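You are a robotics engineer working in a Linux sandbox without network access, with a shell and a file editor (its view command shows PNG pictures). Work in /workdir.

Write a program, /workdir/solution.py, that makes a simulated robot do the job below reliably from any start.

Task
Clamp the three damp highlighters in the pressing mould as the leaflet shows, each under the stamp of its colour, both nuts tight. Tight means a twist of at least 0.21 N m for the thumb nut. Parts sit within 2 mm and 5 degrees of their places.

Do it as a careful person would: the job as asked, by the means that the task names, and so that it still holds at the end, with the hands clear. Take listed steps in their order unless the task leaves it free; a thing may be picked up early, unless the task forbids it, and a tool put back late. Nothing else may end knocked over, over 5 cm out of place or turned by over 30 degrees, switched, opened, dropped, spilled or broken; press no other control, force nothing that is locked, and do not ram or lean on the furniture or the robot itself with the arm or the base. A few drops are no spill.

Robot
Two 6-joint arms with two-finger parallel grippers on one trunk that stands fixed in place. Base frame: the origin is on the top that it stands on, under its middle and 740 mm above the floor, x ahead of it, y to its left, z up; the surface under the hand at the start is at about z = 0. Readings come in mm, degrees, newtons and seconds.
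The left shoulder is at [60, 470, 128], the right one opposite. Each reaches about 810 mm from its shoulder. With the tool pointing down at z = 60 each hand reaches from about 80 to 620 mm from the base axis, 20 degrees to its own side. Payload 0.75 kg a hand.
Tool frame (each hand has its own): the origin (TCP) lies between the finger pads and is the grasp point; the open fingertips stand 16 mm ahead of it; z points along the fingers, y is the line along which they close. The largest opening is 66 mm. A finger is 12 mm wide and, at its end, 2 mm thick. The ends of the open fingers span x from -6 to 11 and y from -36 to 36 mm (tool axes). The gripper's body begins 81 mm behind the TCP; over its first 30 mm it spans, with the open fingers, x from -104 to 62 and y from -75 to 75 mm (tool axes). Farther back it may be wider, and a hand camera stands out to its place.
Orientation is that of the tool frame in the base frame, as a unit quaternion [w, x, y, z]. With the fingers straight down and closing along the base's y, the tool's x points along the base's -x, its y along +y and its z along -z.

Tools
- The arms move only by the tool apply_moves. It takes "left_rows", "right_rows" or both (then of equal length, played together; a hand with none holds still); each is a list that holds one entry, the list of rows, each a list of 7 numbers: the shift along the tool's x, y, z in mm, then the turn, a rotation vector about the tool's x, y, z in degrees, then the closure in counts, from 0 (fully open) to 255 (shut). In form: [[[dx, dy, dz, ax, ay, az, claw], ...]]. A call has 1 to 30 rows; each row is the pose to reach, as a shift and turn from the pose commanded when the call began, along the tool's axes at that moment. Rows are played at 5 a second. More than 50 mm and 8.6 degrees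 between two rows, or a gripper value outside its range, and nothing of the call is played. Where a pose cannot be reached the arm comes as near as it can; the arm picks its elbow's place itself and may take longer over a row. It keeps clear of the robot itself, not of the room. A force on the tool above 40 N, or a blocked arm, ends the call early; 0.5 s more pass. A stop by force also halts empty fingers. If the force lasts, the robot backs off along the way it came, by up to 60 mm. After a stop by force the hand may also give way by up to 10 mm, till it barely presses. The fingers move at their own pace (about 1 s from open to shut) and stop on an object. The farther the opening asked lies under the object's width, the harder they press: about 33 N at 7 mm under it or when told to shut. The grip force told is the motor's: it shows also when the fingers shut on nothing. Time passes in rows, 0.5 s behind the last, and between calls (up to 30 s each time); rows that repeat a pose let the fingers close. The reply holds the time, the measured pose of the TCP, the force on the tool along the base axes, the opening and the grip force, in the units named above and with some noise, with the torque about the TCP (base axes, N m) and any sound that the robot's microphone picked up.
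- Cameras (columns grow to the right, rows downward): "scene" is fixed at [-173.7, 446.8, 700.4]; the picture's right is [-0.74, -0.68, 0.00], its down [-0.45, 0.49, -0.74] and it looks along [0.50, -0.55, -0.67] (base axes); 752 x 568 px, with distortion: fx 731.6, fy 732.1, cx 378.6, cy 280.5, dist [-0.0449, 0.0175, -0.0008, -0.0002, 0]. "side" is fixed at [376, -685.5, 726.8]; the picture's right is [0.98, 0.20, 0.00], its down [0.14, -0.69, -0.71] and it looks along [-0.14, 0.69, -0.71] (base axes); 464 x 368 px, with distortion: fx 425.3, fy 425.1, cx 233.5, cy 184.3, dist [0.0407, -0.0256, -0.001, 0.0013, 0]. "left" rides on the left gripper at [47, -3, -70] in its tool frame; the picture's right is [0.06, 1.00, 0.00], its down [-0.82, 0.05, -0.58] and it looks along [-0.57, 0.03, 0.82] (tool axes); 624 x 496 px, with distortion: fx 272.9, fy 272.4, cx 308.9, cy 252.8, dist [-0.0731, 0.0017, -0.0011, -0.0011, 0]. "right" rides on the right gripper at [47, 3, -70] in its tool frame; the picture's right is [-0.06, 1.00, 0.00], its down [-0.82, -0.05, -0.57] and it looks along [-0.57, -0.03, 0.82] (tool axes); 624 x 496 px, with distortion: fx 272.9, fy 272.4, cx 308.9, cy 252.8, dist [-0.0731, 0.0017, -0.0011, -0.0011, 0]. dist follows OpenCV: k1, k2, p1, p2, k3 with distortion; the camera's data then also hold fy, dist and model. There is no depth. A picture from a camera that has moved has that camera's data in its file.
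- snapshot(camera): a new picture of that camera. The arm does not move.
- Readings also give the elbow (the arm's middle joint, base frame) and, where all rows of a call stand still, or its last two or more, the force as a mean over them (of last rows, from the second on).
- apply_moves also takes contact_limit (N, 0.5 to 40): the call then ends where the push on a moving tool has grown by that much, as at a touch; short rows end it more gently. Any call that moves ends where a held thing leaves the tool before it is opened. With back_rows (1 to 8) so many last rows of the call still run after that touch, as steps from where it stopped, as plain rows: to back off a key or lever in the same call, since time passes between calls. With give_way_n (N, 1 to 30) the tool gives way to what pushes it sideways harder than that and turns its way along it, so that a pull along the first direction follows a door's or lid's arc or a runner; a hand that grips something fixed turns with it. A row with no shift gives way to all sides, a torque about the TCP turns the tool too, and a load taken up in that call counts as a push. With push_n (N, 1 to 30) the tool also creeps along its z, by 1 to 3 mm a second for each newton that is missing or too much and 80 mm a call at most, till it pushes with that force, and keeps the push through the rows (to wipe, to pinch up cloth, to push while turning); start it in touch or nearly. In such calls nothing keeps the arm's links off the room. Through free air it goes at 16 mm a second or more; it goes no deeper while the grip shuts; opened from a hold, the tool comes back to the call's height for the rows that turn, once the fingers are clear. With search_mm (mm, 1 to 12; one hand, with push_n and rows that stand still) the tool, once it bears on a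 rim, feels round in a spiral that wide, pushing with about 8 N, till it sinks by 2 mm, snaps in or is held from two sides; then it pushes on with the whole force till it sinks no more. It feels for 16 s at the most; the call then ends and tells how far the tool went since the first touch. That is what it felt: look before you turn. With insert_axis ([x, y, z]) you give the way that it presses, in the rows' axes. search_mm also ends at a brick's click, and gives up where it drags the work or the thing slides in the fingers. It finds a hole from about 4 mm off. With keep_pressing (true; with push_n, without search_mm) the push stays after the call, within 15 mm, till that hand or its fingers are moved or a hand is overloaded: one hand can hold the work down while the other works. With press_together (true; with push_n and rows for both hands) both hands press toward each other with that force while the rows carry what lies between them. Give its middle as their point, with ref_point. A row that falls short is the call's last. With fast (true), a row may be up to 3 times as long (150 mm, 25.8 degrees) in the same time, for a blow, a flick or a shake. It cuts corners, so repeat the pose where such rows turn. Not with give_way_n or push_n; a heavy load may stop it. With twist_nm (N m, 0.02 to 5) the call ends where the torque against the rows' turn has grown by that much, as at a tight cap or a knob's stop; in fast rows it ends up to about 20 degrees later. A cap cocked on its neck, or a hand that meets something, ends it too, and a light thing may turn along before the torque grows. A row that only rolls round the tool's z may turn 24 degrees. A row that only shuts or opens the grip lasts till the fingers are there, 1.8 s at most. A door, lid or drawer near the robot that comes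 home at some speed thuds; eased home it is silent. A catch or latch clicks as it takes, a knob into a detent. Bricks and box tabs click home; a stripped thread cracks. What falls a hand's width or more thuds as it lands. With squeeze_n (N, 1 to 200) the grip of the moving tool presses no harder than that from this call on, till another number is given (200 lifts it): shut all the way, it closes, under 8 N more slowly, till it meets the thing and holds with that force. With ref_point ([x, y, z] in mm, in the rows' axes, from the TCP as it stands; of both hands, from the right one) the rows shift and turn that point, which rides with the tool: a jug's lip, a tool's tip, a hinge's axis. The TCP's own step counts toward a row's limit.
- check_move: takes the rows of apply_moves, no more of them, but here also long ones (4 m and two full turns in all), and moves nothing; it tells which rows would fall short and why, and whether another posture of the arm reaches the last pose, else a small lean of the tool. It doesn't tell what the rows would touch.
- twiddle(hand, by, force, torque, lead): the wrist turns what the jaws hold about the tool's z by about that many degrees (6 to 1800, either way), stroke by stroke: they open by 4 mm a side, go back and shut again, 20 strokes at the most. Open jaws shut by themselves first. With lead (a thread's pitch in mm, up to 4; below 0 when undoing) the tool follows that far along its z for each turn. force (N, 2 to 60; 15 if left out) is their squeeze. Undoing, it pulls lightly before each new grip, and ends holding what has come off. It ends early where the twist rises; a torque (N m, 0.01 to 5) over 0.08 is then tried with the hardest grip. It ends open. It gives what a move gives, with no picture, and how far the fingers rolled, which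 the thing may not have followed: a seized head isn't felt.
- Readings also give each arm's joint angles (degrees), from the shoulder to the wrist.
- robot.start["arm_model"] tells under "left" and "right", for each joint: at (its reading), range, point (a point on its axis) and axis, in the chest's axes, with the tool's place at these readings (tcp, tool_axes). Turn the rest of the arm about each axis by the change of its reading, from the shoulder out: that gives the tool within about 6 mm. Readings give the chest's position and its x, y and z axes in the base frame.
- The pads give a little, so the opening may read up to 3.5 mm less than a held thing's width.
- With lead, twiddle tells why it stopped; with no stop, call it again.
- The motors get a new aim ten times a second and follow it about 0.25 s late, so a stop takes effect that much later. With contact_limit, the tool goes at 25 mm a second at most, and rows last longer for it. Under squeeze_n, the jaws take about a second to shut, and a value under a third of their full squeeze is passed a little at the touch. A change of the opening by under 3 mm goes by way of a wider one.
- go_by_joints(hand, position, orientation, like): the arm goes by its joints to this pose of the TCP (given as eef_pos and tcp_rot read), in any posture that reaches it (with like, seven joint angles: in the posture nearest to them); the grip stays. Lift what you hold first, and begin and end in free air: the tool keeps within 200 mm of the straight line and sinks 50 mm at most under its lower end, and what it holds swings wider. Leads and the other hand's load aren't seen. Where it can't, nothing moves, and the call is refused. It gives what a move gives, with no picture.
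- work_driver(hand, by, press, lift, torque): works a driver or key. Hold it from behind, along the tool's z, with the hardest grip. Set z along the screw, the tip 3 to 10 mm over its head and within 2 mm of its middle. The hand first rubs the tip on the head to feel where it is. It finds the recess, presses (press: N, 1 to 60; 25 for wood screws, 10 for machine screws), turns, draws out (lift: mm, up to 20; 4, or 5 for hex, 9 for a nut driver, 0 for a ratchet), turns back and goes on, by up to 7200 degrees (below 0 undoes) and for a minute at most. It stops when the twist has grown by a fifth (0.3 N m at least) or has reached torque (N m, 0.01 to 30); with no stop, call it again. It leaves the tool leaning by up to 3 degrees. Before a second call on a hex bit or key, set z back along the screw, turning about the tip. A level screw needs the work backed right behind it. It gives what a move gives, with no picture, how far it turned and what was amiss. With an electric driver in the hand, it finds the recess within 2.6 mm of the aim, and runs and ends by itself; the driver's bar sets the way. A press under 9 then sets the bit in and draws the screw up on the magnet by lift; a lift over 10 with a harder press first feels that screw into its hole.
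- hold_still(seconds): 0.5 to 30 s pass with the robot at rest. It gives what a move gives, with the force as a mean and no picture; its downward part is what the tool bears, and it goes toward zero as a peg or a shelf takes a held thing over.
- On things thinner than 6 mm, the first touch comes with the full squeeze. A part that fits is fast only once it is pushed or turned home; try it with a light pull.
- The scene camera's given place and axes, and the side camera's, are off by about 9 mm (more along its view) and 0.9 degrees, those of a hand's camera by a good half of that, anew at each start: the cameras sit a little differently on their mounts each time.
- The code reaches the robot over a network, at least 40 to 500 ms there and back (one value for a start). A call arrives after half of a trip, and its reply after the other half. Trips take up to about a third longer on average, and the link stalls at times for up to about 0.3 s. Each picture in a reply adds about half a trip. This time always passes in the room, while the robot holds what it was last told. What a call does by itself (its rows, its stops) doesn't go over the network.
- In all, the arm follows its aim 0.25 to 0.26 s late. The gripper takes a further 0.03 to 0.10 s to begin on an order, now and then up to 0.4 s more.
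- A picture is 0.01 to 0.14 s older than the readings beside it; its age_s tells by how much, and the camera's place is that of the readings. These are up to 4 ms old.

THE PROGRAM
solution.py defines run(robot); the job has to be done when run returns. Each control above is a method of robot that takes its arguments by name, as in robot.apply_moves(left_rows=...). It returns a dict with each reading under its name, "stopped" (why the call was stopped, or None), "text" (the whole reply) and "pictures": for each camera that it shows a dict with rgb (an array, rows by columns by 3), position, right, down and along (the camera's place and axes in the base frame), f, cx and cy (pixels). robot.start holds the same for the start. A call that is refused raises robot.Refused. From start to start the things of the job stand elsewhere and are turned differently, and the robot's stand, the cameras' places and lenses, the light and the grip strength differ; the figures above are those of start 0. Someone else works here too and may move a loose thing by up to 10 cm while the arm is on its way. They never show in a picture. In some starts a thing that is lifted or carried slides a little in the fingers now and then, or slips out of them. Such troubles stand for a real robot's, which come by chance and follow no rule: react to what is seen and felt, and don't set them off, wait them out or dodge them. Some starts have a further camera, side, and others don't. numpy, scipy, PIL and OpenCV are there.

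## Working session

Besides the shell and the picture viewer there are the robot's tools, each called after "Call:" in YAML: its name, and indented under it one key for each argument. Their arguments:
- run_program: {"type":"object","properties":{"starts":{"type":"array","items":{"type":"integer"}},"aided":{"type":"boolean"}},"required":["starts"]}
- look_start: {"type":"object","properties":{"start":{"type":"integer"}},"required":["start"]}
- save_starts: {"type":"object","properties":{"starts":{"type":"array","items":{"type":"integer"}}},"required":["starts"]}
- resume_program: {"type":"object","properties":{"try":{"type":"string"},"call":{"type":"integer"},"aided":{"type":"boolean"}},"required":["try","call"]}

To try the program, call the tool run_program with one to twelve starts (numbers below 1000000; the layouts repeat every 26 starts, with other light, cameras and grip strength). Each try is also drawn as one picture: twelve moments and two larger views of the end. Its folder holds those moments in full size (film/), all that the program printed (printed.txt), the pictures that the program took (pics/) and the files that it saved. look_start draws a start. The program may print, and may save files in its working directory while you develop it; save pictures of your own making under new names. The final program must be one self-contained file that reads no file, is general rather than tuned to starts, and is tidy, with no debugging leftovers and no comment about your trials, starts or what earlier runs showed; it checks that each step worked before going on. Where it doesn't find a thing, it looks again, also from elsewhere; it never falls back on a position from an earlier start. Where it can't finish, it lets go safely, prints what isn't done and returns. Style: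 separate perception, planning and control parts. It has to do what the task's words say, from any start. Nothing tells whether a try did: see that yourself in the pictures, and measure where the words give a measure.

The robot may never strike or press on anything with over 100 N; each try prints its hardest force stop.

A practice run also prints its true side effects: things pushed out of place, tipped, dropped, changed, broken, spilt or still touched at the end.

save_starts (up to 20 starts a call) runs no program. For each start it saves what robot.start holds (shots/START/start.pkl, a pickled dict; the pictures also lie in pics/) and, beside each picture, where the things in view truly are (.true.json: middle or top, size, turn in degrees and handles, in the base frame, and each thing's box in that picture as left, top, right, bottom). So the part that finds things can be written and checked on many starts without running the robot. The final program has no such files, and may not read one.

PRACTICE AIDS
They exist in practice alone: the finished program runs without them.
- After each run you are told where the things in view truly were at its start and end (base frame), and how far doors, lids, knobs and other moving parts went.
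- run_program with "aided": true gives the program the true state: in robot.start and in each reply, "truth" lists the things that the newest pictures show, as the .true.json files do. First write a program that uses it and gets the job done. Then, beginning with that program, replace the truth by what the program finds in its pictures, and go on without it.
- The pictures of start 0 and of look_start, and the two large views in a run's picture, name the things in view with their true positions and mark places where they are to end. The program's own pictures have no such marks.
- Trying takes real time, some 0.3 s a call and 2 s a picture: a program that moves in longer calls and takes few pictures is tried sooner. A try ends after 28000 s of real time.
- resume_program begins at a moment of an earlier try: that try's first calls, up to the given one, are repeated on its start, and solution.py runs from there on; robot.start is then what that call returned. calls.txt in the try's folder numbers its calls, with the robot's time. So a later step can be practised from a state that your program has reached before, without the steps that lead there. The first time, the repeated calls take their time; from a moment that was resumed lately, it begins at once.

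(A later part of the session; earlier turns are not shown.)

```bash
cd /workdir; cat src/e_plan.py src/f_control.py
```

```text
# --------------------------------------------------------------------------------------
# Planning
# --------------------------------------------------------------------------------------

DOWN = np.diag([-1.0, 1.0, -1.0])
FAR = 40.0            # what is farther off than this is not in the way
OPEN_RADIUS = 250.0   # at this distance from the robot's post a hand can roll freely
ROUTE_RISES = np.array([0, 8, 16, 28, 42, 58, 75, 95, 120, 150, 190])


class Setback(Exception):
    """A step did not work; the part is looked for and tried again."""


class Failure(Exception):
    """The job cannot be finished."""


@dataclass(frozen=True)
class Handling:
    """How a kind of part is held."""
    width: float          # between the pads
    opening: float        # on the way down
    tip_height: float     # of the fingertips over the part's underside
    squeeze: float
    turns: tuple          # of the tool about the part's axis
    leans: tuple          # of the tool about its closing line
    firm: bool = False    # its tilt shows poorly in pictures, so it is taken as it was gripped
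    pad_x: float = 3.0    # where the part's axis lies across the pads


ANY_TURN = tuple(range(0, 360, 15))
PAN_GRIP = Handling(44, 58, 2.8, 14, ANY_TURN, (0, -8, 8))
PLATE_GRIP = Handling(56, 66, 2.2, 30, (0, 180), (0, -7, 7, -14, 14, -21, 21))
STAMP_GRIP = Handling(21, 40, 12.5, 25, ANY_TURN, (0, -8, 8, -16, 16), True)
BAR_GRIP = Handling(26, 44, 2.2, 30, (0, 180), (0, -7, 7, -14, 14, -21, 21))
NUT_GRIP = Handling(29.5, 46, 4.0, 20, ANY_TURN, (0, -10, 10, -20, 20), True, 0.0)

POWDER_TOP = POCKET_FLOOR + 8
BAR_TOP = POWDER_TOP + 32 + 10
THREAD_START = STUD_TOP - 6   # where a nut's underside rests before it is turned
PITCH = 1.25


@dataclass
class Step:
    """One part and its seat in the mould's frame."""
    part: Thing
    handling: Handling
    seat: np.ndarray
    entry: float          # how far over its seat it first meets the mould
    tolerance: float      # how far beside its seat it may be seen
    feet: tuple = (0,)    # the places along it that have to pass the entry

    def offsets(self, frame):
        """How far beside and how far over their places its feet are, for a pose in the mould."""
        feet = np.array([(x, 0, 0) for x in self.feet])
        found = transform(inverse(self.seat) @ frame, feet)
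        away = found[np.argsort(found[:, 0])] - feet
        return np.linalg.norm(away[:, :2], axis=1).max(), away[:, 2].max()


def assembly_steps(scene):
    steps = [Step(scene.pans[colour], PAN_GRIP, pose((x, 0, POCKET_FLOOR)),
                  MOULD_TOP - POCKET_FLOOR, 1.0) for colour, x in POCKETS.items()]
    steps += [Step(scene.plate, PLATE_GRIP, pose((0, 0, MOULD_TOP)),
                   STUD_TOP - MOULD_TOP, 2.5, STUDS)]
    steps += [Step(scene.stamps[colour], STAMP_GRIP, pose((x, 0, POWDER_TOP)),
                   MOULD_TOP + 12 - POWDER_TOP, 1.2) for colour, x in POCKETS.items()]
    steps += [Step(scene.bar, BAR_GRIP, pose((0, 0, BAR_TOP - 10)),
                   STUD_TOP - BAR_TOP + 10, 2.5, STUDS)]
    return steps + [Step(nut, NUT_GRIP, pose((x, 0, THREAD_START)), STUD_TOP - THREAD_START, 1.8)
                    for nut, x in zip(scene.nuts, STUDS)]


def tool_pose(x, y, z, yaw=0.0, lean=0.0):
    """The fingers point down; at yaw 0 the camera is on the robot's side and looks ahead."""
    return pose((x, y, z), rotation((0, 0, yaw)) @ rotation((0, lean, 0)) @ DOWN)


def grip_of(handling, lean):
    """The tool's pose in the frame of the part that it holds."""
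    return tool_pose(0, 0, handling.tip_height, 0, lean) @ pose((-handling.pad_x, 0, -FINGERTIP[2]))


def gripper_points(opening):
    def slab(xs, ys, z, count):
        grid = np.meshgrid(np.linspace(*xs, count[0]), np.linspace(*ys, count[1]), [z])
        return np.stack(grid, -1).reshape(-1, 3)

    finger = np.vstack([slab((-1 - 0.33 * back, 9.5 + 0.26 * back),
                             (opening / 2, opening / 2 + 2 + 0.45 * back),
                             FINGERTIP[2] - back, (4, 2))
                        for back in (0, 7, 15, 25, 37, 50, 65, 80)])
    return np.vstack([finger, finger * (1, -1, 1), slab((-28, 28), (-75, 75), -81, (4, 9)),
                      slab((-104, -45), (-22, 22), -81, (4, 3)),
                      slab((36, 68), (-22, 22), -55, (3, 3)),
                      slab((-104, 62), (-25, 25), -130, (6, 2)),
                      slab((-45, 45), (-45, 45), -200, (3, 3))])


class Planner:
    """Chooses hands, grips, free spots and ways that keep clear of what is known."""

    def __init__(self, scene):
        self.scene = scene

    def clearance(self, points, ignored=None):
        """The least distance from the things, for each set of points."""
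        flat = points.reshape(-1, 3)
        result = np.full(len(flat), FAR)
        for thing in self.scene.known() + self.scene.fixtures + self.scene.pedestals:
            if thing is not ignored:
                local, solids = transform(inverse(thing.pose), flat), thing.shape.solids
                near = np.flatnonzero(local[:, 2] < thing.shape.height + FAR)
                near = near[solids[0][0].distance(local[near]) < FAR]
                local = local[near]
                for area, _, high in solids:
                    away = np.hypot(np.maximum(area.distance(local), 0),
                                    np.maximum(local[:, 2] - high, 0))
                    result[near] = np.minimum(result[near], away)
        return result.reshape(len(points), -1).min(1)

    def bearing(self, hand, position):
        x, y = position[:2] - self.scene.eyes[hand].kinematics.shoulder[:2]
        return np.arctan2(y, x) / RAD

    def twist(self, hand, tool):
        """About how far the wrist is rolled from its middle."""
        heading = np.arctan2(tool[1, 1], tool[0, 1]) / RAD - 90
        return wrap(heading - self.bearing(hand, tool[:3, 3]))

    def spare_reach(self, hand, tool):
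        return self.scene.eyes[hand].kinematics.spare_reach(tool)

    def within_reach(self, hand, tool):
        """The pose, drawn toward the shoulder if the arm is too short for it."""
        inward = -rotation((0, 0, self.bearing(hand, tool[:3, 3])))[:, 0]
        while self.spare_reach(hand, tool) < 14 and tool[2, 3] < 400:
            tool = shifted(tool, *3 * inward)
        return tool

    def best_turn(self, hand, frame, grip, step, opening, rise, change=0.0):
        """The cheapest of the part's equal poses; any but the frame's own costs a change more."""
        frames = [frame @ pose(turn=(0, 0, turn)) for turn in step.handling.turns]
        tools = [frame @ grip for frame in frames]
        reach = np.array([self.spare_reach(hand, shifted(tool, z=rise)) for tool in tools])
        twist = np.abs([self.twist(hand, tool) for tool in tools])
        if reach.max() < 12:
            return np.inf, None
        points = gripper_points(opening)
        room = self.clearance(np.array([transform(tool, points) for tool in tools]), step.part)
        costs = (np.maximum(16 - room, 0) ** 2 / 10 + np.maximum(40 - reach, 0) ** 2 / 100
                 + (twist / 90) ** 2 + 100 * (room < 1))
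        costs[1:] += change
        costs[(reach < 12) | (twist > 162)] = np.inf
        return costs.min(), frames[costs.argmin()] if np.isfinite(costs.min()) else None

    def transfer(self, step, source, goal, rise, leans):
        """The cheapest way to take the part between two frames: its cost, hand and grip."""
        options = [(np.inf, None, None)]
        for hand, lean in itertools.product(HANDS, leans):
            grip = grip_of(step.handling, lean)
            taking = self.best_turn(hand, source, grip, step, step.handling.opening, 35)[0]
            if np.isfinite(taking):
                leaving = self.best_turn(hand, goal, grip, step, step.handling.width + 8, rise)[0]
                options.append((taking + leaving + 0.45 * abs(lean), hand, grip))
        return min(options, key=lambda option: option[0])

    def free_spots(self, part, count):
        """Level places on the board with room round the part, nearest to the mould first."""
        board, mould = self.scene.board, self.scene.mould
        outline = np.vstack([part.shape.base_points(8.0) * scale for scale in (1, 0.5)])
        spots = [level_pose(*transform(board.pose, (x, y, 0))[:2], BOARD_TOP, yaw_of(mould.pose))
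                 for x in range(-240, 241, 20) for y in range(-110, 111, 10)]
        points = np.array([transform(spot, outline) for spot in spots])
        inside = board.shape.footprint.distance(transform(inverse(board.pose), points)).max(1)
        room = self.clearance(points, part)
        costs = [distance(spot, mould.pose) + 0.5 * spot[0, 3] - 3 * min(free, 30)
                 for spot, free in zip(spots, room)]
        chosen = []
        for index in np.argsort(costs):
            if room[index] > 8 and inside[index] < -4 and len(chosen) < count:
                if all(distance(spots[index], other) > 35 for other in chosen):
                    chosen.append(spots[index])
        return chosen

    def resting_place(self, step, hand):
        """The free spot where this hand puts down most easily what it holds, if there is one."""
        grip = inverse(step.part.pose)
        options = [self.best_turn(hand, spot, grip, step, step.handling.opening, 15)
                   for spot in self.free_spots(step.part, 16)]
        return min(options, key=lambda option: option[0], default=(np.inf, None))[1]

    def next_move(self, step):
        """The hand and grip that take the part, and a spot to pass it on by, if one is needed."""
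        part, seat = step.part, self.scene.mould.pose @ step.seat
        is_nut = step.handling is NUT_GRIP
        seat_leans = (0,) if is_nut else step.handling.leans
        cost, hand, grip = self.transfer(step, part.pose, seat, step.entry + 15, seat_leans)
        if is_nut and self.scene.on_edge(part.shape, part.pose) and tilt_of(part.pose) > 4:
            cost += 500
        options = [(cost, hand, grip, None)]
        for spot in self.free_spots(part, 8) if cost > 30 else []:
            first, hand, grip = self.transfer(step, part.pose, spot, 15, step.handling.leans)
            second = self.transfer(step, spot, seat, step.entry + 15, seat_leans)[0]
            options.append((first + second + 10, hand, grip, spot))
        best = min(options, key=lambda option: option[0])
        if not np.isfinite(best[0]):
            raise Failure("the " + part.name + " is out of reach")
        return best[1:]

    def between(self, hand, start, goal, shares):
        """Poses on the straight way between two; the wrist rolls the way that it can."""
        twists = np.array([self.twist(hand, tool) for tool in (start, goal)])
        first, last = (rotation((0, 0, -twist - self.bearing(hand, tool[:3, 3]))) @ tool[:3, :3]
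                       for twist, tool in zip(twists, (start, goal)))
        tipping, result = rotation_vector(last @ first.T), []
        for share in shares:
            position = start[:3, 3] + share * (goal[:3, 3] - start[:3, 3])
            yaw = self.bearing(hand, position) + twists @ (1 - share, share)
            result.append(pose(position, rotation((0, 0, yaw)) @ rotation(share * tipping) @ first))
        return result

    def side_detours(self, start, goal, held):
        """The straight way and, for a carried part, those by either side of the mould.

        A detour lists spots to pass, each with the share of the wrist's roll done by then."""
        mould, detours = self.scene.mould.pose, [[]]
        for side in (-1, 1) if held else ():
            along = [transform(inverse(mould), tool[:3, 3])[0] for tool in (start, goal)]
            first, last = (transform(mould, (x, side * (64 + held.shape.footprint.half_y), 0))
                           for x in along)
            detours += [[(last, 1)], [(first, 0.5), (last, 1)]]
        return detours

    @staticmethod
    def open_detours(start, goal):
        """Ways that leave the robot's post, and come to it, head on; the hand rolls in between."""
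        first, last = (OPEN_RADIUS * unit(tool[:2, 3]) for tool in (start, goal))
        return [[(first, 0), (last, 1)], [(first, 0), (last, 0), (last, 1)],
                [(first, 0), (first, 1), (last, 1)]]

    def corners(self, hand, start, goal, detour, height):
        """A way at one height; to a higher goal it climbs at the last spot of its detour."""
        inner = self.between(hand, start, goal, [0] + [share for _, share in detour] + [1])
        for corner, (spot, _) in zip(inner[1:], detour):
            corner[:2, 3] = spot[:2]
        inner.insert(-1, inner[-2].copy())
        for index, corner in enumerate(inner):
            corner[2, 3] = height if index < len(inner) - 2 else max(height, goal[2, 3])
        return [start] + [self.within_reach(hand, tool) for tool in inner] + [goal]

    @staticmethod
    def effort(corners):
        """The length of a way; a stretch counts the more, the farther a part would fall from it."""
        places = np.array([corner[:3, 3] for corner in corners])
        heights = (places[1:, 2] + places[:-1, 2]) / 2 - FINGERTIP[2]
        return np.linalg.norm(np.diff(places, axis=0), axis=1) @ heights

    def route(self, hand, start, goal, opening, held=None):
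        """The corners of the clear way that takes the least effort."""
        body, (low, high) = gripper_points(opening), sorted((start[2, 3], goal[2, 3]))
        if held:
            outline = held.shape.base_points(7.0)
            body = np.vstack([body, transform(held.pose, np.r_[outline, outline * (1, 0.4, 1)])])
        kinds = [(self.side_detours(start, goal, held), start[2, 3] if held else high),
                 (self.open_detours(start, goal), low)]
        for margin, (detours, lowest) in itertools.product((13 if held else 22, 8, 3), kinds):
            ways = [self.corners(hand, start, goal, detour, lowest + rise)
                    for detour in detours for rise in ROUTE_RISES]
            for corners in sorted(ways, key=self.effort):
                if self.is_clear(hand, corners, body, margin):
                    return corners
        raise Setback("there is no clear way for the " + hand + " hand")

    def is_clear(self, hand, corners, body, margin):
        if max(abs(self.twist(hand, corner)) for corner in corners[2:]) > 168:
            return False
        tools = []
        for start, goal in zip(corners, corners[1:]):
            roll = abs(self.twist(hand, goal) - self.twist(hand, start))
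            length = distance(start, goal) + 1.5 * roll
            tools += self.between(hand, start, goal, np.linspace(0, 1, 2 + int(length / 14)))
        points = np.array([transform(tool, body) for tool in tools])
        swept = [np.linalg.norm(points[..., :2] - points[end, :, :2], axis=-1).max(1)
                 for end in (0, -1)]
        over_ground = (points[..., 2] - self.scene.ground(points)).min(1)
        room = np.maximum(np.minimum(self.clearance(points), over_ground), 0)
        return bool((room >= np.minimum(margin, 0.6 * np.minimum(*swept)) - 0.5).all())


# --------------------------------------------------------------------------------------
# Control
# --------------------------------------------------------------------------------------

FULL_OPENING = 66.0
FULL_SQUEEZE = 200


class Link:
    """The robot and its newest readings."""

    def __init__(self, robot):
        self.robot, self.reply = robot, robot.start

    def request(self, name, **arguments):
        try:
            return getattr(self.robot, name)(**arguments)
        except self.robot.Refused as refusal:
            raise Setback("the robot refused: " + str(refusal)) from refusal

    def call(self, name, **arguments):
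        self.reply = self.request(name, **arguments)
        return self.reply


class Friction:
    """By how much a joint's command has to lead it; side is the way it goes, 0 for holding."""

    def __init__(self, kinematics):
        self.kinematics, self.extra_play = kinematics, np.zeros(6)

    def lead(self, joints, side):
        tool, points, _ = self.kinematics.chain(joints)
        outward = unit(points[4, :2] - points[1, :2])
        upper, fore, hand = np.diff([*points[[1, 2, 4], :2], tool[:2, 3]], axis=0) @ outward / 300
        load = upper + 0.52 * fore + 0.45 * hand
        sag = np.array([0, -1.16 * load, -0.31 * fore - 0.23 * hand, 0, -1.2 * hand, 0])
        play = np.array([0.12, 0.63 + 0.45 * load, 0.38, 0.09, 0.17, 0.14])
        return sag + side * (play + self.extra_play)


class Arm:
    """Brings a hand to true poses, leading each joint by as much as its friction holds it back."""

    def __init__(self, link, eye, planner):
        self.link, self.eye, self.planner = link, eye, planner
        self.hand, self.kinematics = eye.hand, eye.kinematics
        self.friction = Friction(self.kinematics)
        self.claw, self.held, self.last_picture = 0.0, None, None
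        self.guess_command()

    def guess_command(self):
        """At the start and after a stop the command is not known; the next free move tells it."""
        self.side, self.guessed = np.zeros(6), True
        self.command = self.joints() + 0.8 * self.friction.lead(self.joints(), self.side)

    def reading(self, name):
        return self.link.reply[self.hand + "_" + name]

    def opening(self):
        return self.reading("gripper_width")

    def joints(self):
        reply = self.link.reply
        return self.kinematics.solve(read_pose(reply, self.hand),
                                     read_joints(reply, self.hand, self.kinematics))

    def tool_at(self, joints):
        """The true pose at these readings; the last picture corrects it nearby."""
        read = self.kinematics.forward(joints)
        tool, picture = self.eye.error.corrected(read, joints)[0], self.last_picture
        if picture is None:
            return tool
        apart = difference(read, picture.read) / (120, 120, 120, 40, 40, 40)
        return nudged(tool, difference(picture.slack.pose, np.eye(4)) * np.exp(-apart @ apart))

    def tool(self):
        return self.tool_at(self.joints())

    def joints_for(self, goal, joints):
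        """The readings, near the given ones, at which the tool truly has this pose."""
        for _ in range(2):
            read = self.kinematics.forward(joints)
            joints = self.kinematics.solve(read @ inverse(self.tool_at(joints)) @ goal, joints)
        return joints

    def picture(self):
        shot = self.link.request("snapshot", camera=self.hand)["pictures"][self.hand]
        self.last_picture = Picture(self.eye, shot, self.link.reply)
        return self.last_picture

    def play(self, rows, goal, **options):
        """Plays rows that end at the given joint command; returns whether all were played."""
        rows = [[*map(float, row), self.claw] for row in rows]
        reply = self.link.call("apply_moves", **{self.hand + "_rows": [rows]}, **options)
        if reply["stopped"] or "short" in reply["text"]:
            self.guess_command()
            return False
        self.command = goal
        return True

    def send(self, commands):
        """Plays joint commands as rows."""
        steps = []
        for goal in commands:
            start = steps[-1] if steps else self.command
            change = difference(self.kinematics.forward(goal), self.kinematics.forward(start))
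            count = 1 + int(max(np.linalg.norm(change[:3]) / 45, np.linalg.norm(change[3:]) / 8.3))
            steps += list(np.linspace(start, goal, count + 1)[1:])
        for first in range(0, len(steps), 30):
            chunk, to_tool = steps[first:first + 30], inverse(self.kinematics.forward(self.command))
            moves = [to_tool @ self.kinematics.forward(step) for step in chunk]
            if not self.play([(*move[:3, 3], *rotation_vector(move[:3, :3])) for move in moves],
                             chunk[-1]):
                return False
        return True

    def drive(self, targets, learning, resting=()):
        """Goes through joint readings, one a row. In free air it may learn how far they trail."""
        joints, commands, side, run = self.joints(), [], self.side, np.zeros(6)
        for target in targets:
            change, joints = target - joints, target
            run = np.where(change * run < 0, 0, run) + change
            side = np.where(np.abs(run) > (0.04, 0.09, 0.12, 0.04, 0.06, 0.06), np.sign(run), side)
            side[list(resting)] = 0
            commands.append(joints + self.friction.lead(joints, side))
        if not self.send(commands + commands[-1:]):
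            return False
        self.side = side
        if learning and np.linalg.norm(self.reading("contact_force")) < 14:
            self.learn(joints - self.joints(), learning)
        return True

    def learn(self, shortfall, gain):
        """Corrects the belief about the command, and about the joints' play."""
        if self.guessed and self.side.all():
            self.command, self.guessed = self.command - shortfall, False
            return
        share, friction = gain * np.clip(shortfall, -0.6, 0.6), self.friction
        self.command = self.command - share * np.where(self.side == 0, 2.0, 0.8)
        friction.extra_play = np.clip(friction.extra_play + 0.2 * share * self.side, -0.3, 0.3)

    def follow(self, goals, learning):
        """Goes through true poses, one a row."""
        targets = [self.joints()]
        for goal in goals:
            targets.append(self.joints_for(goal, targets[-1]))
        return self.drive(targets[1:], learning)

    def line(self, start, goal, pace):
        """Poses on the straight way to a goal, at up to pace mm a row."""
        roll = abs(self.planner.twist(self.hand, goal) - self.planner.twist(self.hand, start))
        tip = np.linalg.norm(goal[:3, 2] - start[:3, 2]) / RAD
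        rows = max(distance(start, goal) / pace, roll / 7, tip / 4)
        shares = np.linspace(0, 1, int(1.15 * rows) + 2)[1:]
        eased = shares - np.sin(2 * np.pi * shares) / 16
        return self.planner.between(self.hand, start, goal, eased)

    def move(self, corners, pace=22.0, learning=0.2):
        goals, start = [], self.tool()
        for corner in corners:
            if np.linalg.norm(difference(corner, start)) > 1 or corner is corners[-1]:
                goals += self.line(start, corner, pace)
                start = corner
        return self.follow(goals, learning)

    def nudge(self, goal, point, sinking, learning=0.0):
        """Brings a point of the tool to a goal close by with the wrist, which has least friction.

        The shoulder joins in where the height is to change. The tool leans a little for it."""
        joints, tool = self.joints(), self.tool()
        jacobian = self.kinematics.jacobian(joints)[1]
        rates = np.vstack([jacobian[:3] + np.cross(jacobian[3:].T * RAD, tool[:3, :3] @ point).T,
                           jacobian[5]])
        resting, wanted = ([0, 2], [0, 1, 2, 3]) if sinking else ([0, 1, 2], [0, 1, 3])
        rates[:, resting] = 0
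        change = np.r_[transform(goal, point) - transform(tool, point), difference(goal, tool)[5]]
        target = joints + np.linalg.pinv(rates[wanted]) @ change[wanted]
        return self.drive(np.linspace(joints, target, 2 + int(abs(change[2]) / 2.5))[1:],
                          learning, resting)

    def miss(self, goal, point):
        """How far a point of the tool is beside and over its goal; a wrong heading counts too."""
        tool = self.tool()
        x, y, z = transform(tool, point) - transform(goal, point)
        return np.linalg.norm([x, y, difference(goal, tool)[5]]), z

    def settle(self, goal, point, tolerance, band, learning=0.15):
        """Every move ends a little off: aims anew till a point is near enough its goal."""
        for _ in range(10):
            beside, over = self.miss(goal, point)
            if beside < tolerance and abs(over) < band:
                break
            self.nudge(goal, point, abs(over) > 0.8 * band, learning)
        return self.miss(goal, point)

    def travel(self, goal):
        """Goes to a pose by a clear way."""
        route = self.planner.route(self.hand, self.tool(), goal, self.opening(), self.held)
        pace = 20.0 if self.held else 32.0
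        if not self.move(route[1:], pace) or distance(self.tool(), goal) > 25:
            raise Setback(self.link.reply["stopped"] or "the " + self.hand + " hand fell short")

    def relax(self):
        """Stops pushing on anything and stays where it is."""
        joints, self.side = self.joints(), np.zeros(6)
        return self.send([joints + self.friction.lead(joints, self.side)])

    def wrist_roll(self):
        """How far the hand is rolled about its own z from the middle of its range."""
        return self.kinematics.roll_sense * self.joints()[5]

    def roll(self, angle, pace):
        """Turns the hand about its own z, at up to pace degrees a row."""
        angles = np.linspace(0, angle, int(abs(angle) / pace) + 2)[1:]
        return self.play([(0, 0, 0, 0, 0, turn) for turn in angles],
                         self.command + np.eye(6)[5] * self.kinematics.roll_sense * angle)

    def set_opening(self, opening, squeeze=FULL_SQUEEZE):
        self.claw = float(np.clip(255 * (1 - opening / FULL_OPENING), 0, 255))
        return self.play([np.zeros(6)], self.command, squeeze_n=squeeze)
```

```bash
cd /workdir; cat src/g_skills.py
```

```text
# --------------------------------------------------------------------------------------
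# Control: the skills of a hand
# --------------------------------------------------------------------------------------

AIMS = ((0, 0), (0, 0), (0.7, 0), (-0.7, 0), (0, 0.7), (0, -0.7))   # round where a hole is expected


class Hand(Arm):
    """Each skill checks its result, and raises Setback where that is amiss."""

    def __init__(self, link, eye, planner):
        super().__init__(link, eye, planner)
        self.scene = planner.scene

    def look(self):
        picture = self.picture()
        self.scene.register(picture)
        return picture

    def holds(self, step):
        return abs(self.opening() + 1 - step.handling.width) < 4

    def rise(self, height):
        """Goes straight up, as far as the arm reaches."""
        tool = self.tool()
        for step in np.linspace(height, 0, 8):
            if self.planner.spare_reach(self.hand, shifted(tool, z=step)) > 6:
                break
        goals = [shifted(tool, z=step)]
        if step < height:
            goals.append(self.planner.within_reach(self.hand, shifted(tool, z=height)))
        self.move(goals, 10)

    def grasp_pose(self, step, grip):
        """Where the tool takes the part as it now lies, with the fingertips off the ground."""
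        part, opening = step.part, step.handling.opening
        frame = self.planner.best_turn(self.hand, part.pose, grip, step, opening, 35, 0.5)[1]
        if frame is None:
            raise Setback("the " + part.name + " lies out of this hand's reach")
        part.pose, points = frame, transform(frame @ grip, gripper_points(opening))
        lift = np.clip((self.scene.surface(points, part) + 1.2 - points[:, 2]).max(), 0, 2.5)
        return shifted(frame @ grip, z=lift)

    def approach(self, step, grip):
        """Comes to just over the part, making sure on the way where it lies."""
        scene, part = self.scene, step.part
        over = part.shape.height - step.handling.tip_height
        self.set_opening(step.handling.opening)
        self.travel(self.planner.within_reach(
            self.hand, shifted(self.grasp_pose(step, grip), z=over + 65)))
        pictures, expected = [self.look()], part.pose
        if scene.relocate(part, pictures) < 0.75:
            if not scene.find_near(part, pictures, expected) or distance(part.pose, expected) > 25:
                raise Setback("the " + part.name + " is not where it was")
        self.travel(shifted(self.grasp_pose(step, grip), z=over + 14))
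        pictures.append(self.look())
        if min(scene.relocate(part, pictures), scene.backing(part, pictures[1:])) < 0.6:
            part.pose = None
            raise Setback("the " + part.name + " has moved")

    def take(self, step, grip):
        """Takes up the part that the hand has approached."""
        part, goal = step.part, self.grasp_pose(step, grip)
        over = part.shape.height - step.handling.tip_height
        self.move([shifted(goal, z=over + 5)], 5)
        self.settle(shifted(goal, z=over + 5), FINGERTIP, 1.8, 3.0)
        self.move([shifted(goal, z=2)], 4, 0)
        if self.settle(goal, FINGERTIP, 0.9, 0.9, 0.1)[1] < 2.5:
            self.set_opening(0, step.handling.squeeze)
        if not self.holds(step):
            part.pose = None
            raise Setback("the " + part.name + " was missed")
        part.pose, part.holder, part.seated = inverse(self.tool()) @ part.pose, self.hand, False
        self.held = part
        self.rise(14)
        self.watch(step)

    def watch(self, step):
        """Checks that the part is still held, and sees how it sits between the pads."""
        if not self.holds(step):
            raise Setback("the " + step.part.name + " has slipped out")
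        if self.scene.relocate_held(step.part, self.look(), step.handling.firm) < 0.45:
            raise Setback("the " + step.part.name + " has shifted in the fingers")

    def over(self, step, frame, rise):
        """The equal of a frame that the held part is best brought to."""
        best = self.planner.best_turn(self.hand, frame, inverse(step.part.pose), step,
                                      step.handling.width + 8, rise)[1]
        if best is None:
            raise Setback("the " + step.part.name + " cannot be put there as it is held")
        return best

    def let_go(self, step):
        """Opens, rises clear and looks at the part where it has come to lie."""
        part = step.part
        if self.held:
            part.pose, part.holder, self.held = self.tool() @ part.pose, None, None
        self.set_opening(step.handling.width + 9)
        self.rise(part.shape.height - step.handling.tip_height + 25)
        return self.look()

    def touch_down(self):
        """Lowers the hand till what it holds meets something."""
        goal = self.tool()
        for _ in range(int((goal[2, 3] - FINGERTIP[2]) / 5)):
            goal = shifted(goal, z=-5)
            if not self.move([goal], 3, 0) or difference(self.tool(), goal)[2] > 4:
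                break
        self.relax()

    def set_down(self, step, spot):
        part = step.part
        frame = self.over(step, spot, 15)
        self.travel(shifted(frame @ inverse(part.pose), z=14))
        if not self.holds(step):
            raise Setback("the " + part.name + " has slipped out")
        self.scene.relocate_held(part, self.look(), step.handling.firm)
        self.move([shifted(frame @ inverse(part.pose), z=4)], 5)
        self.settle(shifted(frame @ inverse(part.pose), z=0.3), part.pose[:3, 3], 3.0, 1.2, 0)
        if self.scene.relocate(part, [self.let_go(step)]) < 0.6:
            part.pose = None
            raise Setback("the " + part.name + " does not lie where it was put")

    def seat_pose(self, step, frame, height):
        """The tool's pose for the held part at a height over its frame in the mould."""
        return shifted(self.scene.mould.pose @ frame @ inverse(step.part.pose), z=height)

    def held_offsets(self, step):
        self.watch(step)
        return step.offsets(inverse(self.scene.mould.pose) @ self.tool() @ step.part.pose)

    def enter(self, step, frame):
        """Brings the held part a little way on to its studs or into its well."""
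        for aim in AIMS:
            aimed = shifted(frame, *aim)
            self.move([self.seat_pose(step, aimed, step.entry + 7)], 5)
            self.watch(step)
            point = step.part.pose[:3, 3]
            if step.entry < 4:
                return
            self.settle(self.seat_pose(step, aimed, step.entry + 3.5), point, 0.5, 1.5)
            self.nudge(self.seat_pose(step, aimed, step.entry - 4.5), point, True)
            if self.held_offsets(step)[1] < step.entry - 1.8:
                return
        raise Setback("the " + step.part.name + " does not go in")

    def insert(self, step):
        """Brings the held part to its seat; a pan is let go just over its shallow pocket."""
        part, mould = step.part, self.scene.mould
        frame = inverse(mould.pose) @ self.over(step, mould.pose @ step.seat, step.entry + 14)
        self.travel(self.seat_pose(step, frame, step.entry + 14))
        self.watch(step)
        self.enter(step, frame)
        point = part.pose[:3, 3]
        for height in np.linspace(step.entry - 4.5, 8, 1 + int(step.entry / 14))[1:]:
            goal = self.seat_pose(step, frame, height)
            self.move([goal], 3, 0)
            if self.settle(goal, point, 1.2, 2.5, 0)[1] > 4:
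                raise Setback("the " + part.name + " sticks on its way down")
        goal = self.seat_pose(step, frame, step.entry + 1.0 if step.entry < 4 else 0.5)
        if self.settle(goal, point, 0.45 * step.tolerance, 1.3, 0.1)[1] > 3:
            raise Setback("the " + part.name + " does not go all the way down")


ROLL_LIMIT = 150.0
NUT_FLATS = 28.3      # the opening with the pads on two flats; any less, and the nut is sliding out
NUT_OPENING = 38.5
LIGHT_SQUEEZE = 12
SNUG = 0.13           # N m
TIGHT = 0.31          # N m as read: the 0.21 asked for, the wrist's friction and a margin
TIGHT_ENOUGH = 0.27   # N m as read, where the pads slip before TIGHT is reached


class NutHand(Hand):
    """Turns the thumb nuts on their studs by rolling the wrist."""

    def nut_pose(self, nut):
        """The tool's pose round a nut, with the wrist rolled as it is."""
        heading = yaw_of(self.tool() @ pose(turn=DOWN))
        return level_pose(*nut.pose[:3, 3], heading) @ grip_of(NUT_GRIP, 0)

    def release_nut(self):
        if self.opening() < NUT_OPENING - 3:
            self.relax()
            self.set_opening(NUT_OPENING)

    def gauge_nut(self, nut):
        """Lets go of a nut and sees how high its underside stands in the mould."""
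        def on_stud(level):
            return self.scene.mould.pose @ pose((STUDS[int(x > 0)], 0, level))

        self.release_nut()
        x, _, expected = self.scene.in_mould(nut)[:3, 3]
        pictures = [self.look()]
        guesses = [(on_stud(expected + z), (0.3, 0.3, 2, 0.1, 0.1, 0.1)) for z in (0, 3, -3)]
        seen = self.scene.best_fit(nut, pictures, guesses, 3) > 0.5
        height = self.scene.in_mould(nut)[2, 3] if seen else expected
        nut.pose = on_stud(height)
        if not seen:
            raise Setback("the " + nut.name + " is not seen on its stud")
        return height

    def come_to_nut(self, nut):
        heading = self.planner.bearing(self.hand, nut.pose[:3, 3])
        self.set_opening(NUT_OPENING)
        self.travel(level_pose(*nut.pose[:3, 3], heading) @ pose((0, 0, 30)) @ grip_of(NUT_GRIP, 0))
        self.gauge_nut(nut)
        self.settle(shifted(self.nut_pose(nut), z=22), FINGERTIP * UP, 2.0, 4.0)
        self.move([shifted(self.nut_pose(nut), z=2)], 6)

    def leave_nut(self):
        self.release_nut()
        self.rise(40)

    def regrip(self, nut, squeeze, roll=-ROLL_LIMIT):
        """Opens, rolls the wrist back and takes hold of the nut again."""
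        self.release_nut()
        self.roll(roll - self.wrist_roll(), 24)
        goal = self.nut_pose(nut)
        self.move([goal])
        beside, over = self.settle(goal, FINGERTIP * UP, 0.7, 1.3)
        if beside < 2.0 and abs(over) < 2.6:
            self.set_opening(0, squeeze)
        if abs(self.opening() - NUT_FLATS - 0.5) > 2:
            raise Setback("the " + nut.name + " was missed on its stud")

    def turn_nut(self, nut, angle):
        """Rolls the wrist as far as it can; returns how far it went."""
        start = self.wrist_roll()
        if not self.roll(min(angle, ROLL_LIMIT - start), 20):
            raise Setback("the hand was stopped at the " + nut.name)
        rolled = self.wrist_roll() - start
        nut.pose = shifted(nut.pose, z=-PITCH * rolled / 360)
        return rolled

    def twist(self):
        """The torque with which the nut resists."""
        return self.reading("moment")[2]

    def start_thread(self, nut):
        """Turns a nut that rests on its stud, bearing lightly on it."""
        self.nudge(shifted(self.tool(), z=-1.5), FINGERTIP, True)
        self.turn_nut(nut, 300)

    def run_down(self, nut, height):
        """Screws a nut down with long strokes till it is seen at this height, or meets the bar."""
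        before = np.inf
        for _ in range(5):
            gap = self.gauge_nut(nut) - height
            if gap < 0.6:
                return
            if gap > before - 0.5:
                self.regrip(nut, LIGHT_SQUEEZE)
                self.start_thread(nut)
                gap -= PITCH
            for angle in np.diff(np.minimum([0, 300, 600, 900], gap / PITCH * 360)):
                if angle > 30:
                    self.regrip(nut, LIGHT_SQUEEZE)
                    self.turn_nut(nut, angle)
                    if self.twist() > SNUG:
                        return
            before = gap
        raise Setback("the " + nut.name + " does not go down its thread")

    def stroke(self, nut, torque):
        """Turns in short steps toward a torque, till it is reached or the pads may be slipping.

        Returns how far the wrist rolled, and the highest torque that lasted for two steps."""
        angle, rolled, strained, twists, peak = 2.0, 0.0, 0.0, [0.0], 0.0
        narrowest = min(self.opening(), NUT_FLATS) - 0.6
        for _ in range(40):
            rolled += self.turn_nut(nut, angle)
            twists.append(self.twist())
            peak = max(peak, np.mean(twists[-2:]))
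            strained += angle * (max(twists) > 0.2)
            if (peak >= torque or strained > 45 or self.opening() < narrowest
                    or self.wrist_roll() > ROLL_LIMIT - 3):
                break
            angle = min(2 * angle, np.clip((TIGHT - twists[-1]) / 0.012, 3, 20))
        return rolled, peak

    def screw(self, nut, torque):
        """Turns a nut till it resists with this torque; returns how far the wrist rolled."""
        total, near_misses = 0.0, 0
        for _ in range(8):
            self.regrip(nut, FULL_SQUEEZE)
            rolled, peak = self.stroke(nut, torque)
            total, near_misses = total + rolled, near_misses + (peak >= TIGHT_ENOUGH)
            if peak >= torque or near_misses == 3:
                return total
            self.gauge_nut(nut)
        raise Setback("the " + nut.name + " does not get tight")

    def meet_bar(self, nut, back):
        """Screws a nut down till it bears on the bar, and back by an angle."""
        self.screw(nut, SNUG)
        self.regrip(nut, FULL_SQUEEZE, back / 2)
        self.turn_nut(nut, -back)
```

```bash
cd /workdir; cat src/h_job.py; cat dev/tr.sh; ls runs/021_start118
```

```text
# --------------------------------------------------------------------------------------
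# The job
# --------------------------------------------------------------------------------------

OVERVIEWS = {"left": [(330, 170, 250, 0), (300, 130, 170, -80), (170, 170, 250, 0)],
             "right": [(340, -260, 250, 0), (300, -110, 170, 80), (170, -250, 250, 0)]}
FURTHER_VIEWS = {"left": [(380, 60, 200, -30), (250, 250, 220, 60), (230, 100, 220, -130)],
                 "right": [(400, -330, 200, -40), (260, -330, 230, -100), (250, -140, 220, 150)]}
PARKED = {"left": (220, 330, 200, -20), "right": (220, -330, 200, 20)}
CLEAR_OF_BAR = BAR_TOP + 2.2
CLEAR_HEIGHT = 130.0   # of the tool, with the fingertips over all the work
TIME_LIMIT = 3600.0


class Job:
    def __init__(self, robot):
        self.link, self.scene = Link(robot), Scene(robot.start)
        self.planner = Planner(self.scene)
        self.hands = {name: NutHand(self.link, eye, self.planner)
                      for name, eye in self.scene.eyes.items()}
        self.steps, self.active = assembly_steps(self.scene), self.hands["right"]
        self.current, self.tight = self.steps[0], False

    def park(self, name):
        hand, goal = self.hands[name], tool_pose(*PARKED[name])
        if distance(hand.tool(), goal) > 30:
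            hand.travel(goal)

    def use(self, name):
        """The hand of that name, with the other one out of its way."""
        self.park(HANDS[1 - HANDS.index(name)])
        self.active = self.hands[name]
        return self.active

    def tour(self, views):
        pictures = []
        for name, hand in self.hands.items():
            for view in views[name]:
                hand.move([tool_pose(*view)], 32.0)
                pictures.append(hand.picture())
            hand.move([tool_pose(*PARKED[name])], 32.0)
        return pictures

    def survey(self):
        scene, start = self.scene, self.link.reply
        pictures = [Picture(scene.eyes[name], start["pictures"][name], start) for name in HANDS]
        pictures += self.tour(OVERVIEWS)
        if not scene.calibrate(pictures):
            pictures += self.tour(FURTHER_VIEWS)
            if not scene.calibrate(pictures):
                raise Failure("the mould was not found")
        scene.survey(pictures)
        if len(scene.known()) < len(scene.parts) + 2:
            self.resurvey(FURTHER_VIEWS)

    def resurvey(self, views):
        for name in HANDS:
            self.park(name)
        pictures = self.tour(views)
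        for picture in pictures:
            self.scene.register(picture)
        self.scene.survey(pictures)

    def search(self, part):
        """Looks for a part round the hand that last had to do with it, then everywhere."""
        scene, hand = self.scene, self.active
        place = hand.tool()
        for turn in (0, 70, -70):
            heading = self.planner.bearing(hand.hand, place[:3, 3]) + turn
            view = tool_pose(*place[:2, 3], 165, heading) @ pose((20, 0, 0))
            hand.travel(self.planner.within_reach(hand.hand, view))
            if scene.find_near(part, [hand.look()], place):
                return
        for views in (OVERVIEWS, FURTHER_VIEWS):
            self.resurvey(views)
            if part.pose is not None:
                return
        raise Failure("the " + part.name + " was not found")

    def free_hand(self, step):
        """Puts down what the hand still holds, and brings it up, open and empty."""
        hand, part = self.active, step.part
        if hand.held and hand.holds(step):
            spot = self.planner.resting_place(step, hand.hand)
            try:
                if spot is not None:
                    return hand.set_down(step, spot)
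            except Setback as setback:
                print(setback)
        if hand.held:
            if hand.holds(step):
                hand.touch_down()
            part.pose, part.holder, hand.held = None, None, None
        hand.set_opening(step.handling.opening)
        hand.rise(max(CLEAR_HEIGHT - hand.tool()[2, 3], 0))

    def is_seated(self, step, picture):
        scene, part = self.scene, step.part
        lying = scene.in_mould(part)
        part.pose = scene.mould.pose @ level_pose(*lying[:2, 3], step.seat[2, 3], yaw_of(lying))
        spread = (3, 3, 0.1, 0.1, 0.1, 2) if step.handling.firm else (3, 3, 2, 3, 3, 2)
        if scene.refine(part, [picture], spread, 4) < 0.55:
            part.pose = None
            return False
        beside, over = step.offsets(scene.in_mould(part))
        return beside < step.tolerance and over < 1.2 * len(step.feet) and tilt_of(part.pose) < 3

    def place(self, step):
        """One attempt: the part goes to its seat, or to a spot from where it can."""
        part, is_nut = step.part, step.handling is NUT_GRIP
        if part.pose is None:
            self.search(part)
        name, grip, spot = self.planner.next_move(step)
        hand = self.use(name)
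        hand.approach(step, grip)
        beside, over = step.offsets(self.scene.in_mould(part))
        if is_nut and beside < 6 and abs(over) < 9:
            hand.come_to_nut(part)
        elif not is_nut and beside < 3 and over < 3 and self.is_seated(step, hand.last_picture):
            return True
        elif part.pose is None:
            return False
        else:
            hand.take(step, grip)
            if spot is not None:
                hand.set_down(step, spot)
                return False
            hand.insert(step)
            if not is_nut:
                return self.is_seated(step, hand.let_go(step))
            part.pose, part.holder, hand.held = self.scene.mould.pose @ step.seat, None, None
            hand.start_thread(part)
        hand.run_down(part, CLEAR_OF_BAR)
        hand.leave_nut()
        return True

    def check_time(self):
        if self.link.reply["time_s"] > TIME_LIMIT:
            raise Failure("the time is up")

    def install(self, step):
        self.current = step
        for _ in range(10):
            self.check_time()
            try:
                step.part.seated = self.place(step)
            except Setback as setback:
                print(setback)
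                self.free_hand(step)
            if step.part.seated:
                return
        raise Failure("the " + step.part.name + " could not be seated")

    def visit(self, nut, skill, amount):
        """Uses a skill on a nut with the hand that reaches it best, anew after a setback."""
        tool = tool_pose(*nut.pose[:3, 3])
        name = max(HANDS, key=lambda hand: self.planner.spare_reach(hand, tool))
        for _ in range(4):
            self.check_time()
            try:
                self.use(name).come_to_nut(nut)
                return skill(self.active, nut, amount)
            except Setback as setback:
                print(setback)
            finally:
                self.active.leave_nut()
        raise Failure("the " + nut.name + " could not be tightened")

    def tighten(self):
        """Tightens the nuts by turns, till one that was tight has stayed so.

        The bar rocks on an outer stamp, so the nut that meets it first goes down too far by a
        sixth of the other's gap; it is turned back by that much, and the bar ends level."""
        first, second = self.scene.nuts
        gap = max(self.scene.in_mould(first)[2, 3] - BAR_TOP, 0)
        self.visit(second, NutHand.meet_bar, min(30 + 360 * gap / 6 / PITCH, 240))
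        self.visit(first, NutHand.screw, SNUG)
        for count, nut in enumerate([second, first] * 4):
            if self.visit(nut, NutHand.screw, TIGHT) < 35 and count > 1:
                break
        else:
            raise Failure("the nuts keep coming loose")
        for nut in self.scene.nuts:
            if abs(self.scene.in_mould(nut)[2, 3] - BAR_TOP) > 3:
                raise Failure("the " + nut.name + " is fast, but not down on the bar")
        self.tight = True

    def work(self):
        self.survey()
        for step in self.steps:
            self.install(step)
        self.tighten()

    def finish(self):
        """Leaves the hands empty and clear, and tells what is not done."""
        actions = [lambda name=name: self.park(name) for name in HANDS]
        if self.active.held or self.active.tool()[2, 3] < CLEAR_HEIGHT:
            actions.insert(0, lambda: self.free_hand(self.current))
        for action in actions:
            try:
                action()
            except Setback as setback:
                print(setback)
        left = ["the " + part.name + " is not in its place"
                for part in self.scene.parts if not part.seated]
        left += [] if self.tight else ["the nuts are not tight"]
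        print("Not done: " + "; ".join(left) if left else "Done: the mould is clamped.")


def run(robot):
    job = Job(robot)
    try:
        job.work()
    except Exception as trouble:   # whatever ends the work, the hands let go safely
        print("Stopped:", trouble)
    job.finish()
#!/bin/bash
# tr.sh run from to [grep-pattern] : compact trace
awk -v a=$2 -v b=$3 '{n=substr($1,2)+0} n>=a && n<=b' /workdir/runs/$1/trace.txt | grep -E "${4:-.}" | sed -E 's/ +/ /g; s/^\[([0-9]+) [0-9]+s\]/\1/; s/\[ /[/g; s/ \]/]/g; s/np.float64//g; s/est-true/e-t/; s/guide |clamp |first |second //' | cut -c1-${W:-150}
calls.txt
ck.pkl
film
film.png
log.pkl
pics
printed.txt
solution.py
trace.txt
```

```bash
cd /workdir; cat dev/hooks.py | head -150; for r in 116 118; do echo == $r; W=200 dev/tr.sh 021_start$r 0 9999 SEATED; done
```

```text
# ---- development hooks (not part of the final program) ----
import pickle as _pk, time as _tm, traceback as _tb
np.set_printoptions(suppress=True,precision=1,linewidth=220)
cv2.setNumThreads(1)
_D={'truth':{},'job':None,'n':0,'out':[], 'save':True}
def say(*a):
    j=_D['job']; line=f"[{_D['n']} {j.link.reply['time_s'] if j else 0:.0f}s] "+' '.join(f'{x:.2f}' if isinstance(x,(float,np.floating)) else str(x) for x in a)
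    _D['out'].append(line)
    if _D.get('echo'): print(line)
class _Spy:
    def __init__(s,robot): s.r=robot; s.start=robot.start; s.Refused=robot.Refused; s.log=[]
    def __getattr__(s,name):
        def f(**kw):
            _D['n']+=1
            j=_D['job']; now=j.link.reply.get('time_s',0) if j else 0; t0=_D.setdefault('t0',now)
            if now-t0>_D.get('tmax',1800) or len(s.log)>1600: raise RuntimeError('DEV GUARD')
            try: r=getattr(s.r,name)(**kw)
            except s.r.Refused as e:
                s.log.append((name,kw,('refused',str(e)))); say('REFUSED',name,e); raise
            c={k:v for k,v in r.items() if k!='pictures'}
            c['pictures']={k:{**p,'rgb':cv2.imencode('.png',p['rgb'])[1]} for k,p in r.get('pictures',{}).items()} if _D['save'] else {}
            s.log.append((name,kw,c))
            if r.get('truth'): _D['truth']=r['truth']
            extra=(r['text'].split('time_s')[0]+' '.join(r['text'].split('chest axes')[-1].split('\n')[1:])).strip() if name!='snapshot' else ''
            if r.get('stopped') or (extra and extra not in _D.setdefault('seen',set())) or name not in('apply_moves','snapshot'):
                say('reply',name,r.get('stopped'),'|',extra[:400]); _D.setdefault('seen',set()).add(extra)
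            return r
        return f
def _wrap(cls,name,after):
    if not hasattr(cls,name): return
    old=getattr(cls,name)
    def new(self,*a,**k):
        r=old(self,*a,**k); after(self,r,*a,**k); return r
    setattr(cls,name,new)
def _p(P): return 'None' if P is None else f"{P[:3,3]} yaw {yaw_of(P):.1f} tilt {P[:2,2]/RAD}"
def _true(t):
    nm=t.name.replace('first ','').replace('second ','')
    L=[x for x in _D['truth'] if nm in x['name'] and 'centre' in x]
    if not L or t.pose is None: return ''
    P=_D['job'].hands[t.holder].tool()@t.pose if t.holder else t.pose
    c=transform(P,(0,0,t.shape.height/2)); x=min(L,key=lambda x:np.linalg.norm(np.array(x['centre'])-c))
    return f"| est-true {c-x['centre']} ttilt {x.get('tilt')} tz {x.get('foot_top_z')}"
def _shot(t,pic,tag):
    if _D.get('draw'): _D['draw'](t,pic,tag)
def _held(t): return pose(turn=DOWN)@t.pose
def _inm(t):
    s=_D['job'].scene
    return '' if t.pose is None else f"in mould {(inverse(s.mould.pose)@t.pose)[:3,3]}"
def _tm_rel(t):
    nm=t.name.replace('first ','').replace('second ','')
    M=[x for x in _D['truth'] if 'mould base' in x['name']]; L=[x for x in _D['truth'] if nm in x['name'] and 'centre' in x]
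    if not M or not L: return ''
    x=min(L,key=lambda x:np.linalg.norm(np.array(x['centre'])-M[0]['centre'])); return f"| true rel {np.array(x['centre'])-M[0]['centre']} tilt {x.get('tilt')}"
_wrap(Scene,'find',lambda s,r,t,plan,*a,**k:say('find',t.name,a,_p(t.pose),_true(t)))
_wrap(Scene,'find_mould',lambda s,r,*a,**k:say('FIND MOULD',r,_p(s.mould.pose)))
_wrap(Scene,'relocate',lambda s,r,t,pics,*a,**k:say(' reloc',t.name,r,_p(t.pose),_true(t)))
_wrap(Scene,'relocate_held',lambda s,r,t,pic,*a,**k:say(' held',t.name,r,_p(_held(t)),'w',pic.opening,_true(t)))
_wrap(Scene,'calibrate',lambda s,r,*a:say('calib',r,_p(s.mould.pose)))
_wrap(Planner,'next_move',lambda s,r,step,*a,**k:say('choose',step.part.name,r[0],'lean',round(tilt_of(r[1]@pose(turn=DOWN))),'spot',None if r[2] is None else r[2][:2,3]))
_wrap(Hand,'held_offsets',lambda s,r,step:say(' PROBE',step.part.name,'beside',r[0],'over entry',r[1]-step.entry,'F',s.reading('contact_force')))
_wrap(NutHand,'turn_nut',lambda s,r,nut,angle:(_D.setdefault('tw',[]).append(f"{r:.0f}:{s.twist():.2f}/{s.opening():.1f}"),abs(angle)>25 and say(' turn',_D['tw'].pop(),_inm(nut),'F',s.reading('contact_force'))))
_wrap(NutHand,'stroke',lambda s,r,nut,torque:say(' STROKE',nut.name,torque,'rolled',r[0],'peak',r[1],'grip',s.reading('grip_force'),'F',s.reading('contact_force'),' '.join(_D.pop('tw',[])[-14:])))
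_wrap(Job,'is_seated',lambda s,r,step,*a,**k:say(' SEATED',step.part.name,r,None if step.part.pose is None else (np.round(step.offsets(inverse(s.scene.mould.pose)@step.part.pose),2).tolist(),_inm(step.part),round(tilt_of(step.part.pose),1)),_tm_rel(step.part)))
_wrap(Arm,'follow',lambda s,r,goals,*a,**k:_D.get('moves') and say('   move',s.hand,len(goals),goals[-1][:3,3],'err',difference(s.tool(),goals[-1]),'F',s.link.reply[s.hand+'_contact_force']))
_wrap(Arm,'nudge',lambda s,r,goal,point,sinking,*a,**k:_D.get('moves') and say('   nudge',s.hand,sinking,'err',transform(s.tool(),point)-transform(goal,point),difference(s.tool(),goal)[3:],'F',s.link.reply[s.hand+'_contact_force']))
_wrap(Arm,'settle',lambda s,r,goal,point,tol,band,*a,**k:(r[0]>tol or abs(r[1])>band) and say('  UNSETTLED',np.array(r),tol,band))
_wrap(NutHand,'gauge_nut',lambda s,r,nut:say(' GAUGE',_inm(nut),_true(nut),[(x.get('yaw'),x['foot_top_z'][0]) for x in _D['truth'] if ('nut' in x['name'] or 'bar' in x['name'] or 'mould base' in x['name']) and 'centre' in x]))
_osb=Setback.__init__
def _nsb(self,*a): _osb(self,*a); say('SETBACK',*a)
Setback.__init__=_nsb
_ow=Job.work
def _nw(self):
    try: _ow(self)
    except Exception: say(_tb.format_exc()); raise
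Job.work=_nw
_oi=Job.__init__
def _ni(self,robot): _oi(self,robot); _D['job']=self
Job.__init__=_ni
def _state(j):
    s=j.scene
    return dict(n=_D['n'],active=j.active.hand,start=_D['start'],seated=[t.name for t in s.parts if t.seated],things={t.name:t.pose for t in [s.board,s.mould,s.leaflet]+s.parts},ped=[p.pose for p in s.pedestals],cov=s.estimate.covariance,
        eyes={h:(e.error.values,e.mount.pose,e.grey) for h,e in s.eyes.items()},arms={h:(a.command,a.side,a.friction.extra_play,a.claw) for h,a in j.hands.items()})
def _restore(j,d):
    s=j.scene
    for t in [s.board,s.mould,s.leaflet]+s.parts: t.pose=d['things'][t.name]; t.seated=t.name in d.get('seated',())
    s.pedestals=[Thing('pedestal',pedestal_shape(),p) for p in d['ped']]; s.estimate.covariance=d['cov']
    for h,e in s.eyes.items(): e.error.values,e.mount.pose,e.grey=d['eyes'][h]
    for h,a in j.hands.items():
        c,a.side,l,a.claw=d['arms'][h]
        if isinstance(l,dict): a.command,a.friction.extra_play,a.guessed=c-(l[1]+l[-1])/2,(l[1]-l[-1])/2,False
        else: a.command,a.friction.extra_play,a.guessed=c,l,False
    j.active=j.hands[d.get('active','right')]
_oin=Job.install
def _nin(self,step,*a,**k):
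    _D.setdefault('ck',{}).setdefault(self.steps.index(step),_pk.loads(_pk.dumps(_state(self)))); say('=== STEP',self.steps.index(step),step.part.name,'cpu',_tm.process_time())
    return _oin(self,step,*a,**k)
Job.install=_nin
_ot=Job.tighten
def _nt(self,*a,**k):
    _D.setdefault('ck',{}).setdefault(10,_pk.loads(_pk.dumps(_state(self)))); say('=== STEP 10 tighten cpu',_tm.process_time())
    return _ot(self,*a,**k)
Job.tighten=_nt
def resumed(robot,path,k):
    d=_pk.load(open(path,'rb'))[k]; now=robot.start; robot.start=d['start']; _D['start']=d['start']; _D['n']=d['n']
    j=Job(robot); _restore(j,d); j.link.reply=now if 'left_eef_pos' in now else j.link.call('hold_still',seconds=0.5); return j
_run=run
def run(robot):
    spy=_Spy(robot); t0=_tm.process_time(); _D['moves']=True
    _D['start']={**robot.start,'pictures':{h:p for h,p in robot.start['pictures'].items() if h in HANDS}}
    try: _run(spy)
    except Exception: say(_tb.format_exc()); print(_tb.format_exc()[-400:])
    finally:
        say('cpu',_tm.process_time()-t0)
        if _D['save']:
            open('trace.txt','w').write('\n'.join(_D['out'])+'\n'); _pk.dump((robot.start,spy.log),open('log.pkl','wb')); _pk.dump(_D.get('ck'),open('ck.pkl','wb'))
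== 116
37 SEATED gold pan True ([0.28, -0.16], 'in mould [-52.2 -0.2 13.3]', (0.5)) | true rel [0. 52. -20.] tilt 0
57 SEATED rose pan True ([0.24, -0.32], 'in mould [-0.2 -0.2 13.2]', (0.3)) | true rel [0. 0. -20.] tilt 0
79 SEATED bronze pan True ([0.59, -0.53], 'in mould [52.6 -0. 13.]', (0.4)) | true rel [0. -52. -20.] tilt 0
108 SEATED plate True ([0.51, 0.38], 'in mould [0. 0.1 16.2]', (0.1)) | true rel [0. 0. -16.] tilt 0
139 SEATED gold stamp True ([0.96, 0.03], 'in mould [-52.9 0.3 21.5]', (0.1)) | true rel [0. 53. -1.] tilt 0
173 SEATED rose stamp True ([0.27, 0.04], 'in mould [0.2 0.2 21.5]', (0.1)) | true rel [0. 0. -1.] tilt 0
201 SEATED bronze stamp True ([0.68, 0.03], 'in mould [52.3 0.6 21.5]', (0.1)) | true rel [1. -52. -1.] tilt 0
231 SEATED bar True ([0.63, -0.32], 'in mould [-0.5 0. 52.9]', (0.3)) | true rel [0. -1. 20.] tilt 0
== 118
38 SEATED gold pan True ([0.32, -0.28], 'in mould [-51.7 0.1 13.2]', (0.6)) | true rel [0. 52. -20.] tilt 0
60 SEATED rose pan True ([0.28, -0.25], 'in mould [-0.3 0. 13.2]', (0.6)) | true rel [0. 0. -20.] tilt 0
80 SEATED bronze pan True ([0.05, -0.48], 'in mould [52. -0. 13.]', (0.6)) | true rel [0. -52. -20.] tilt 0
115 SEATED plate True ([0.48, 0.34], 'in mould [0. 0.3 16.3]', (0.2)) | true rel [0. 0. -16.] tilt 0
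141 SEATED gold stamp True ([0.41, 0.01], 'in mould [-51.8 0.3 21.5]', (0.0)) | true rel [0. 52. -1.] tilt 0
172 SEATED rose stamp True ([1.16, 0.03], 'in mould [-1.1 -0.2 21.5]', (0.0)) | true rel [0. 2. -1.] tilt 0
201 SEATED bronze stamp True ([0.98, 0.02], 'in mould [51. 0.2 21.5]', (0.0)) | true rel [0. -51. -1.] tilt 0
226 SEATED bar True ([0.23, -0.32], 'in mould [0.2 -0.1 52.9]', (0.4)) | true rel [0. 1. 20.] tilt 0
```

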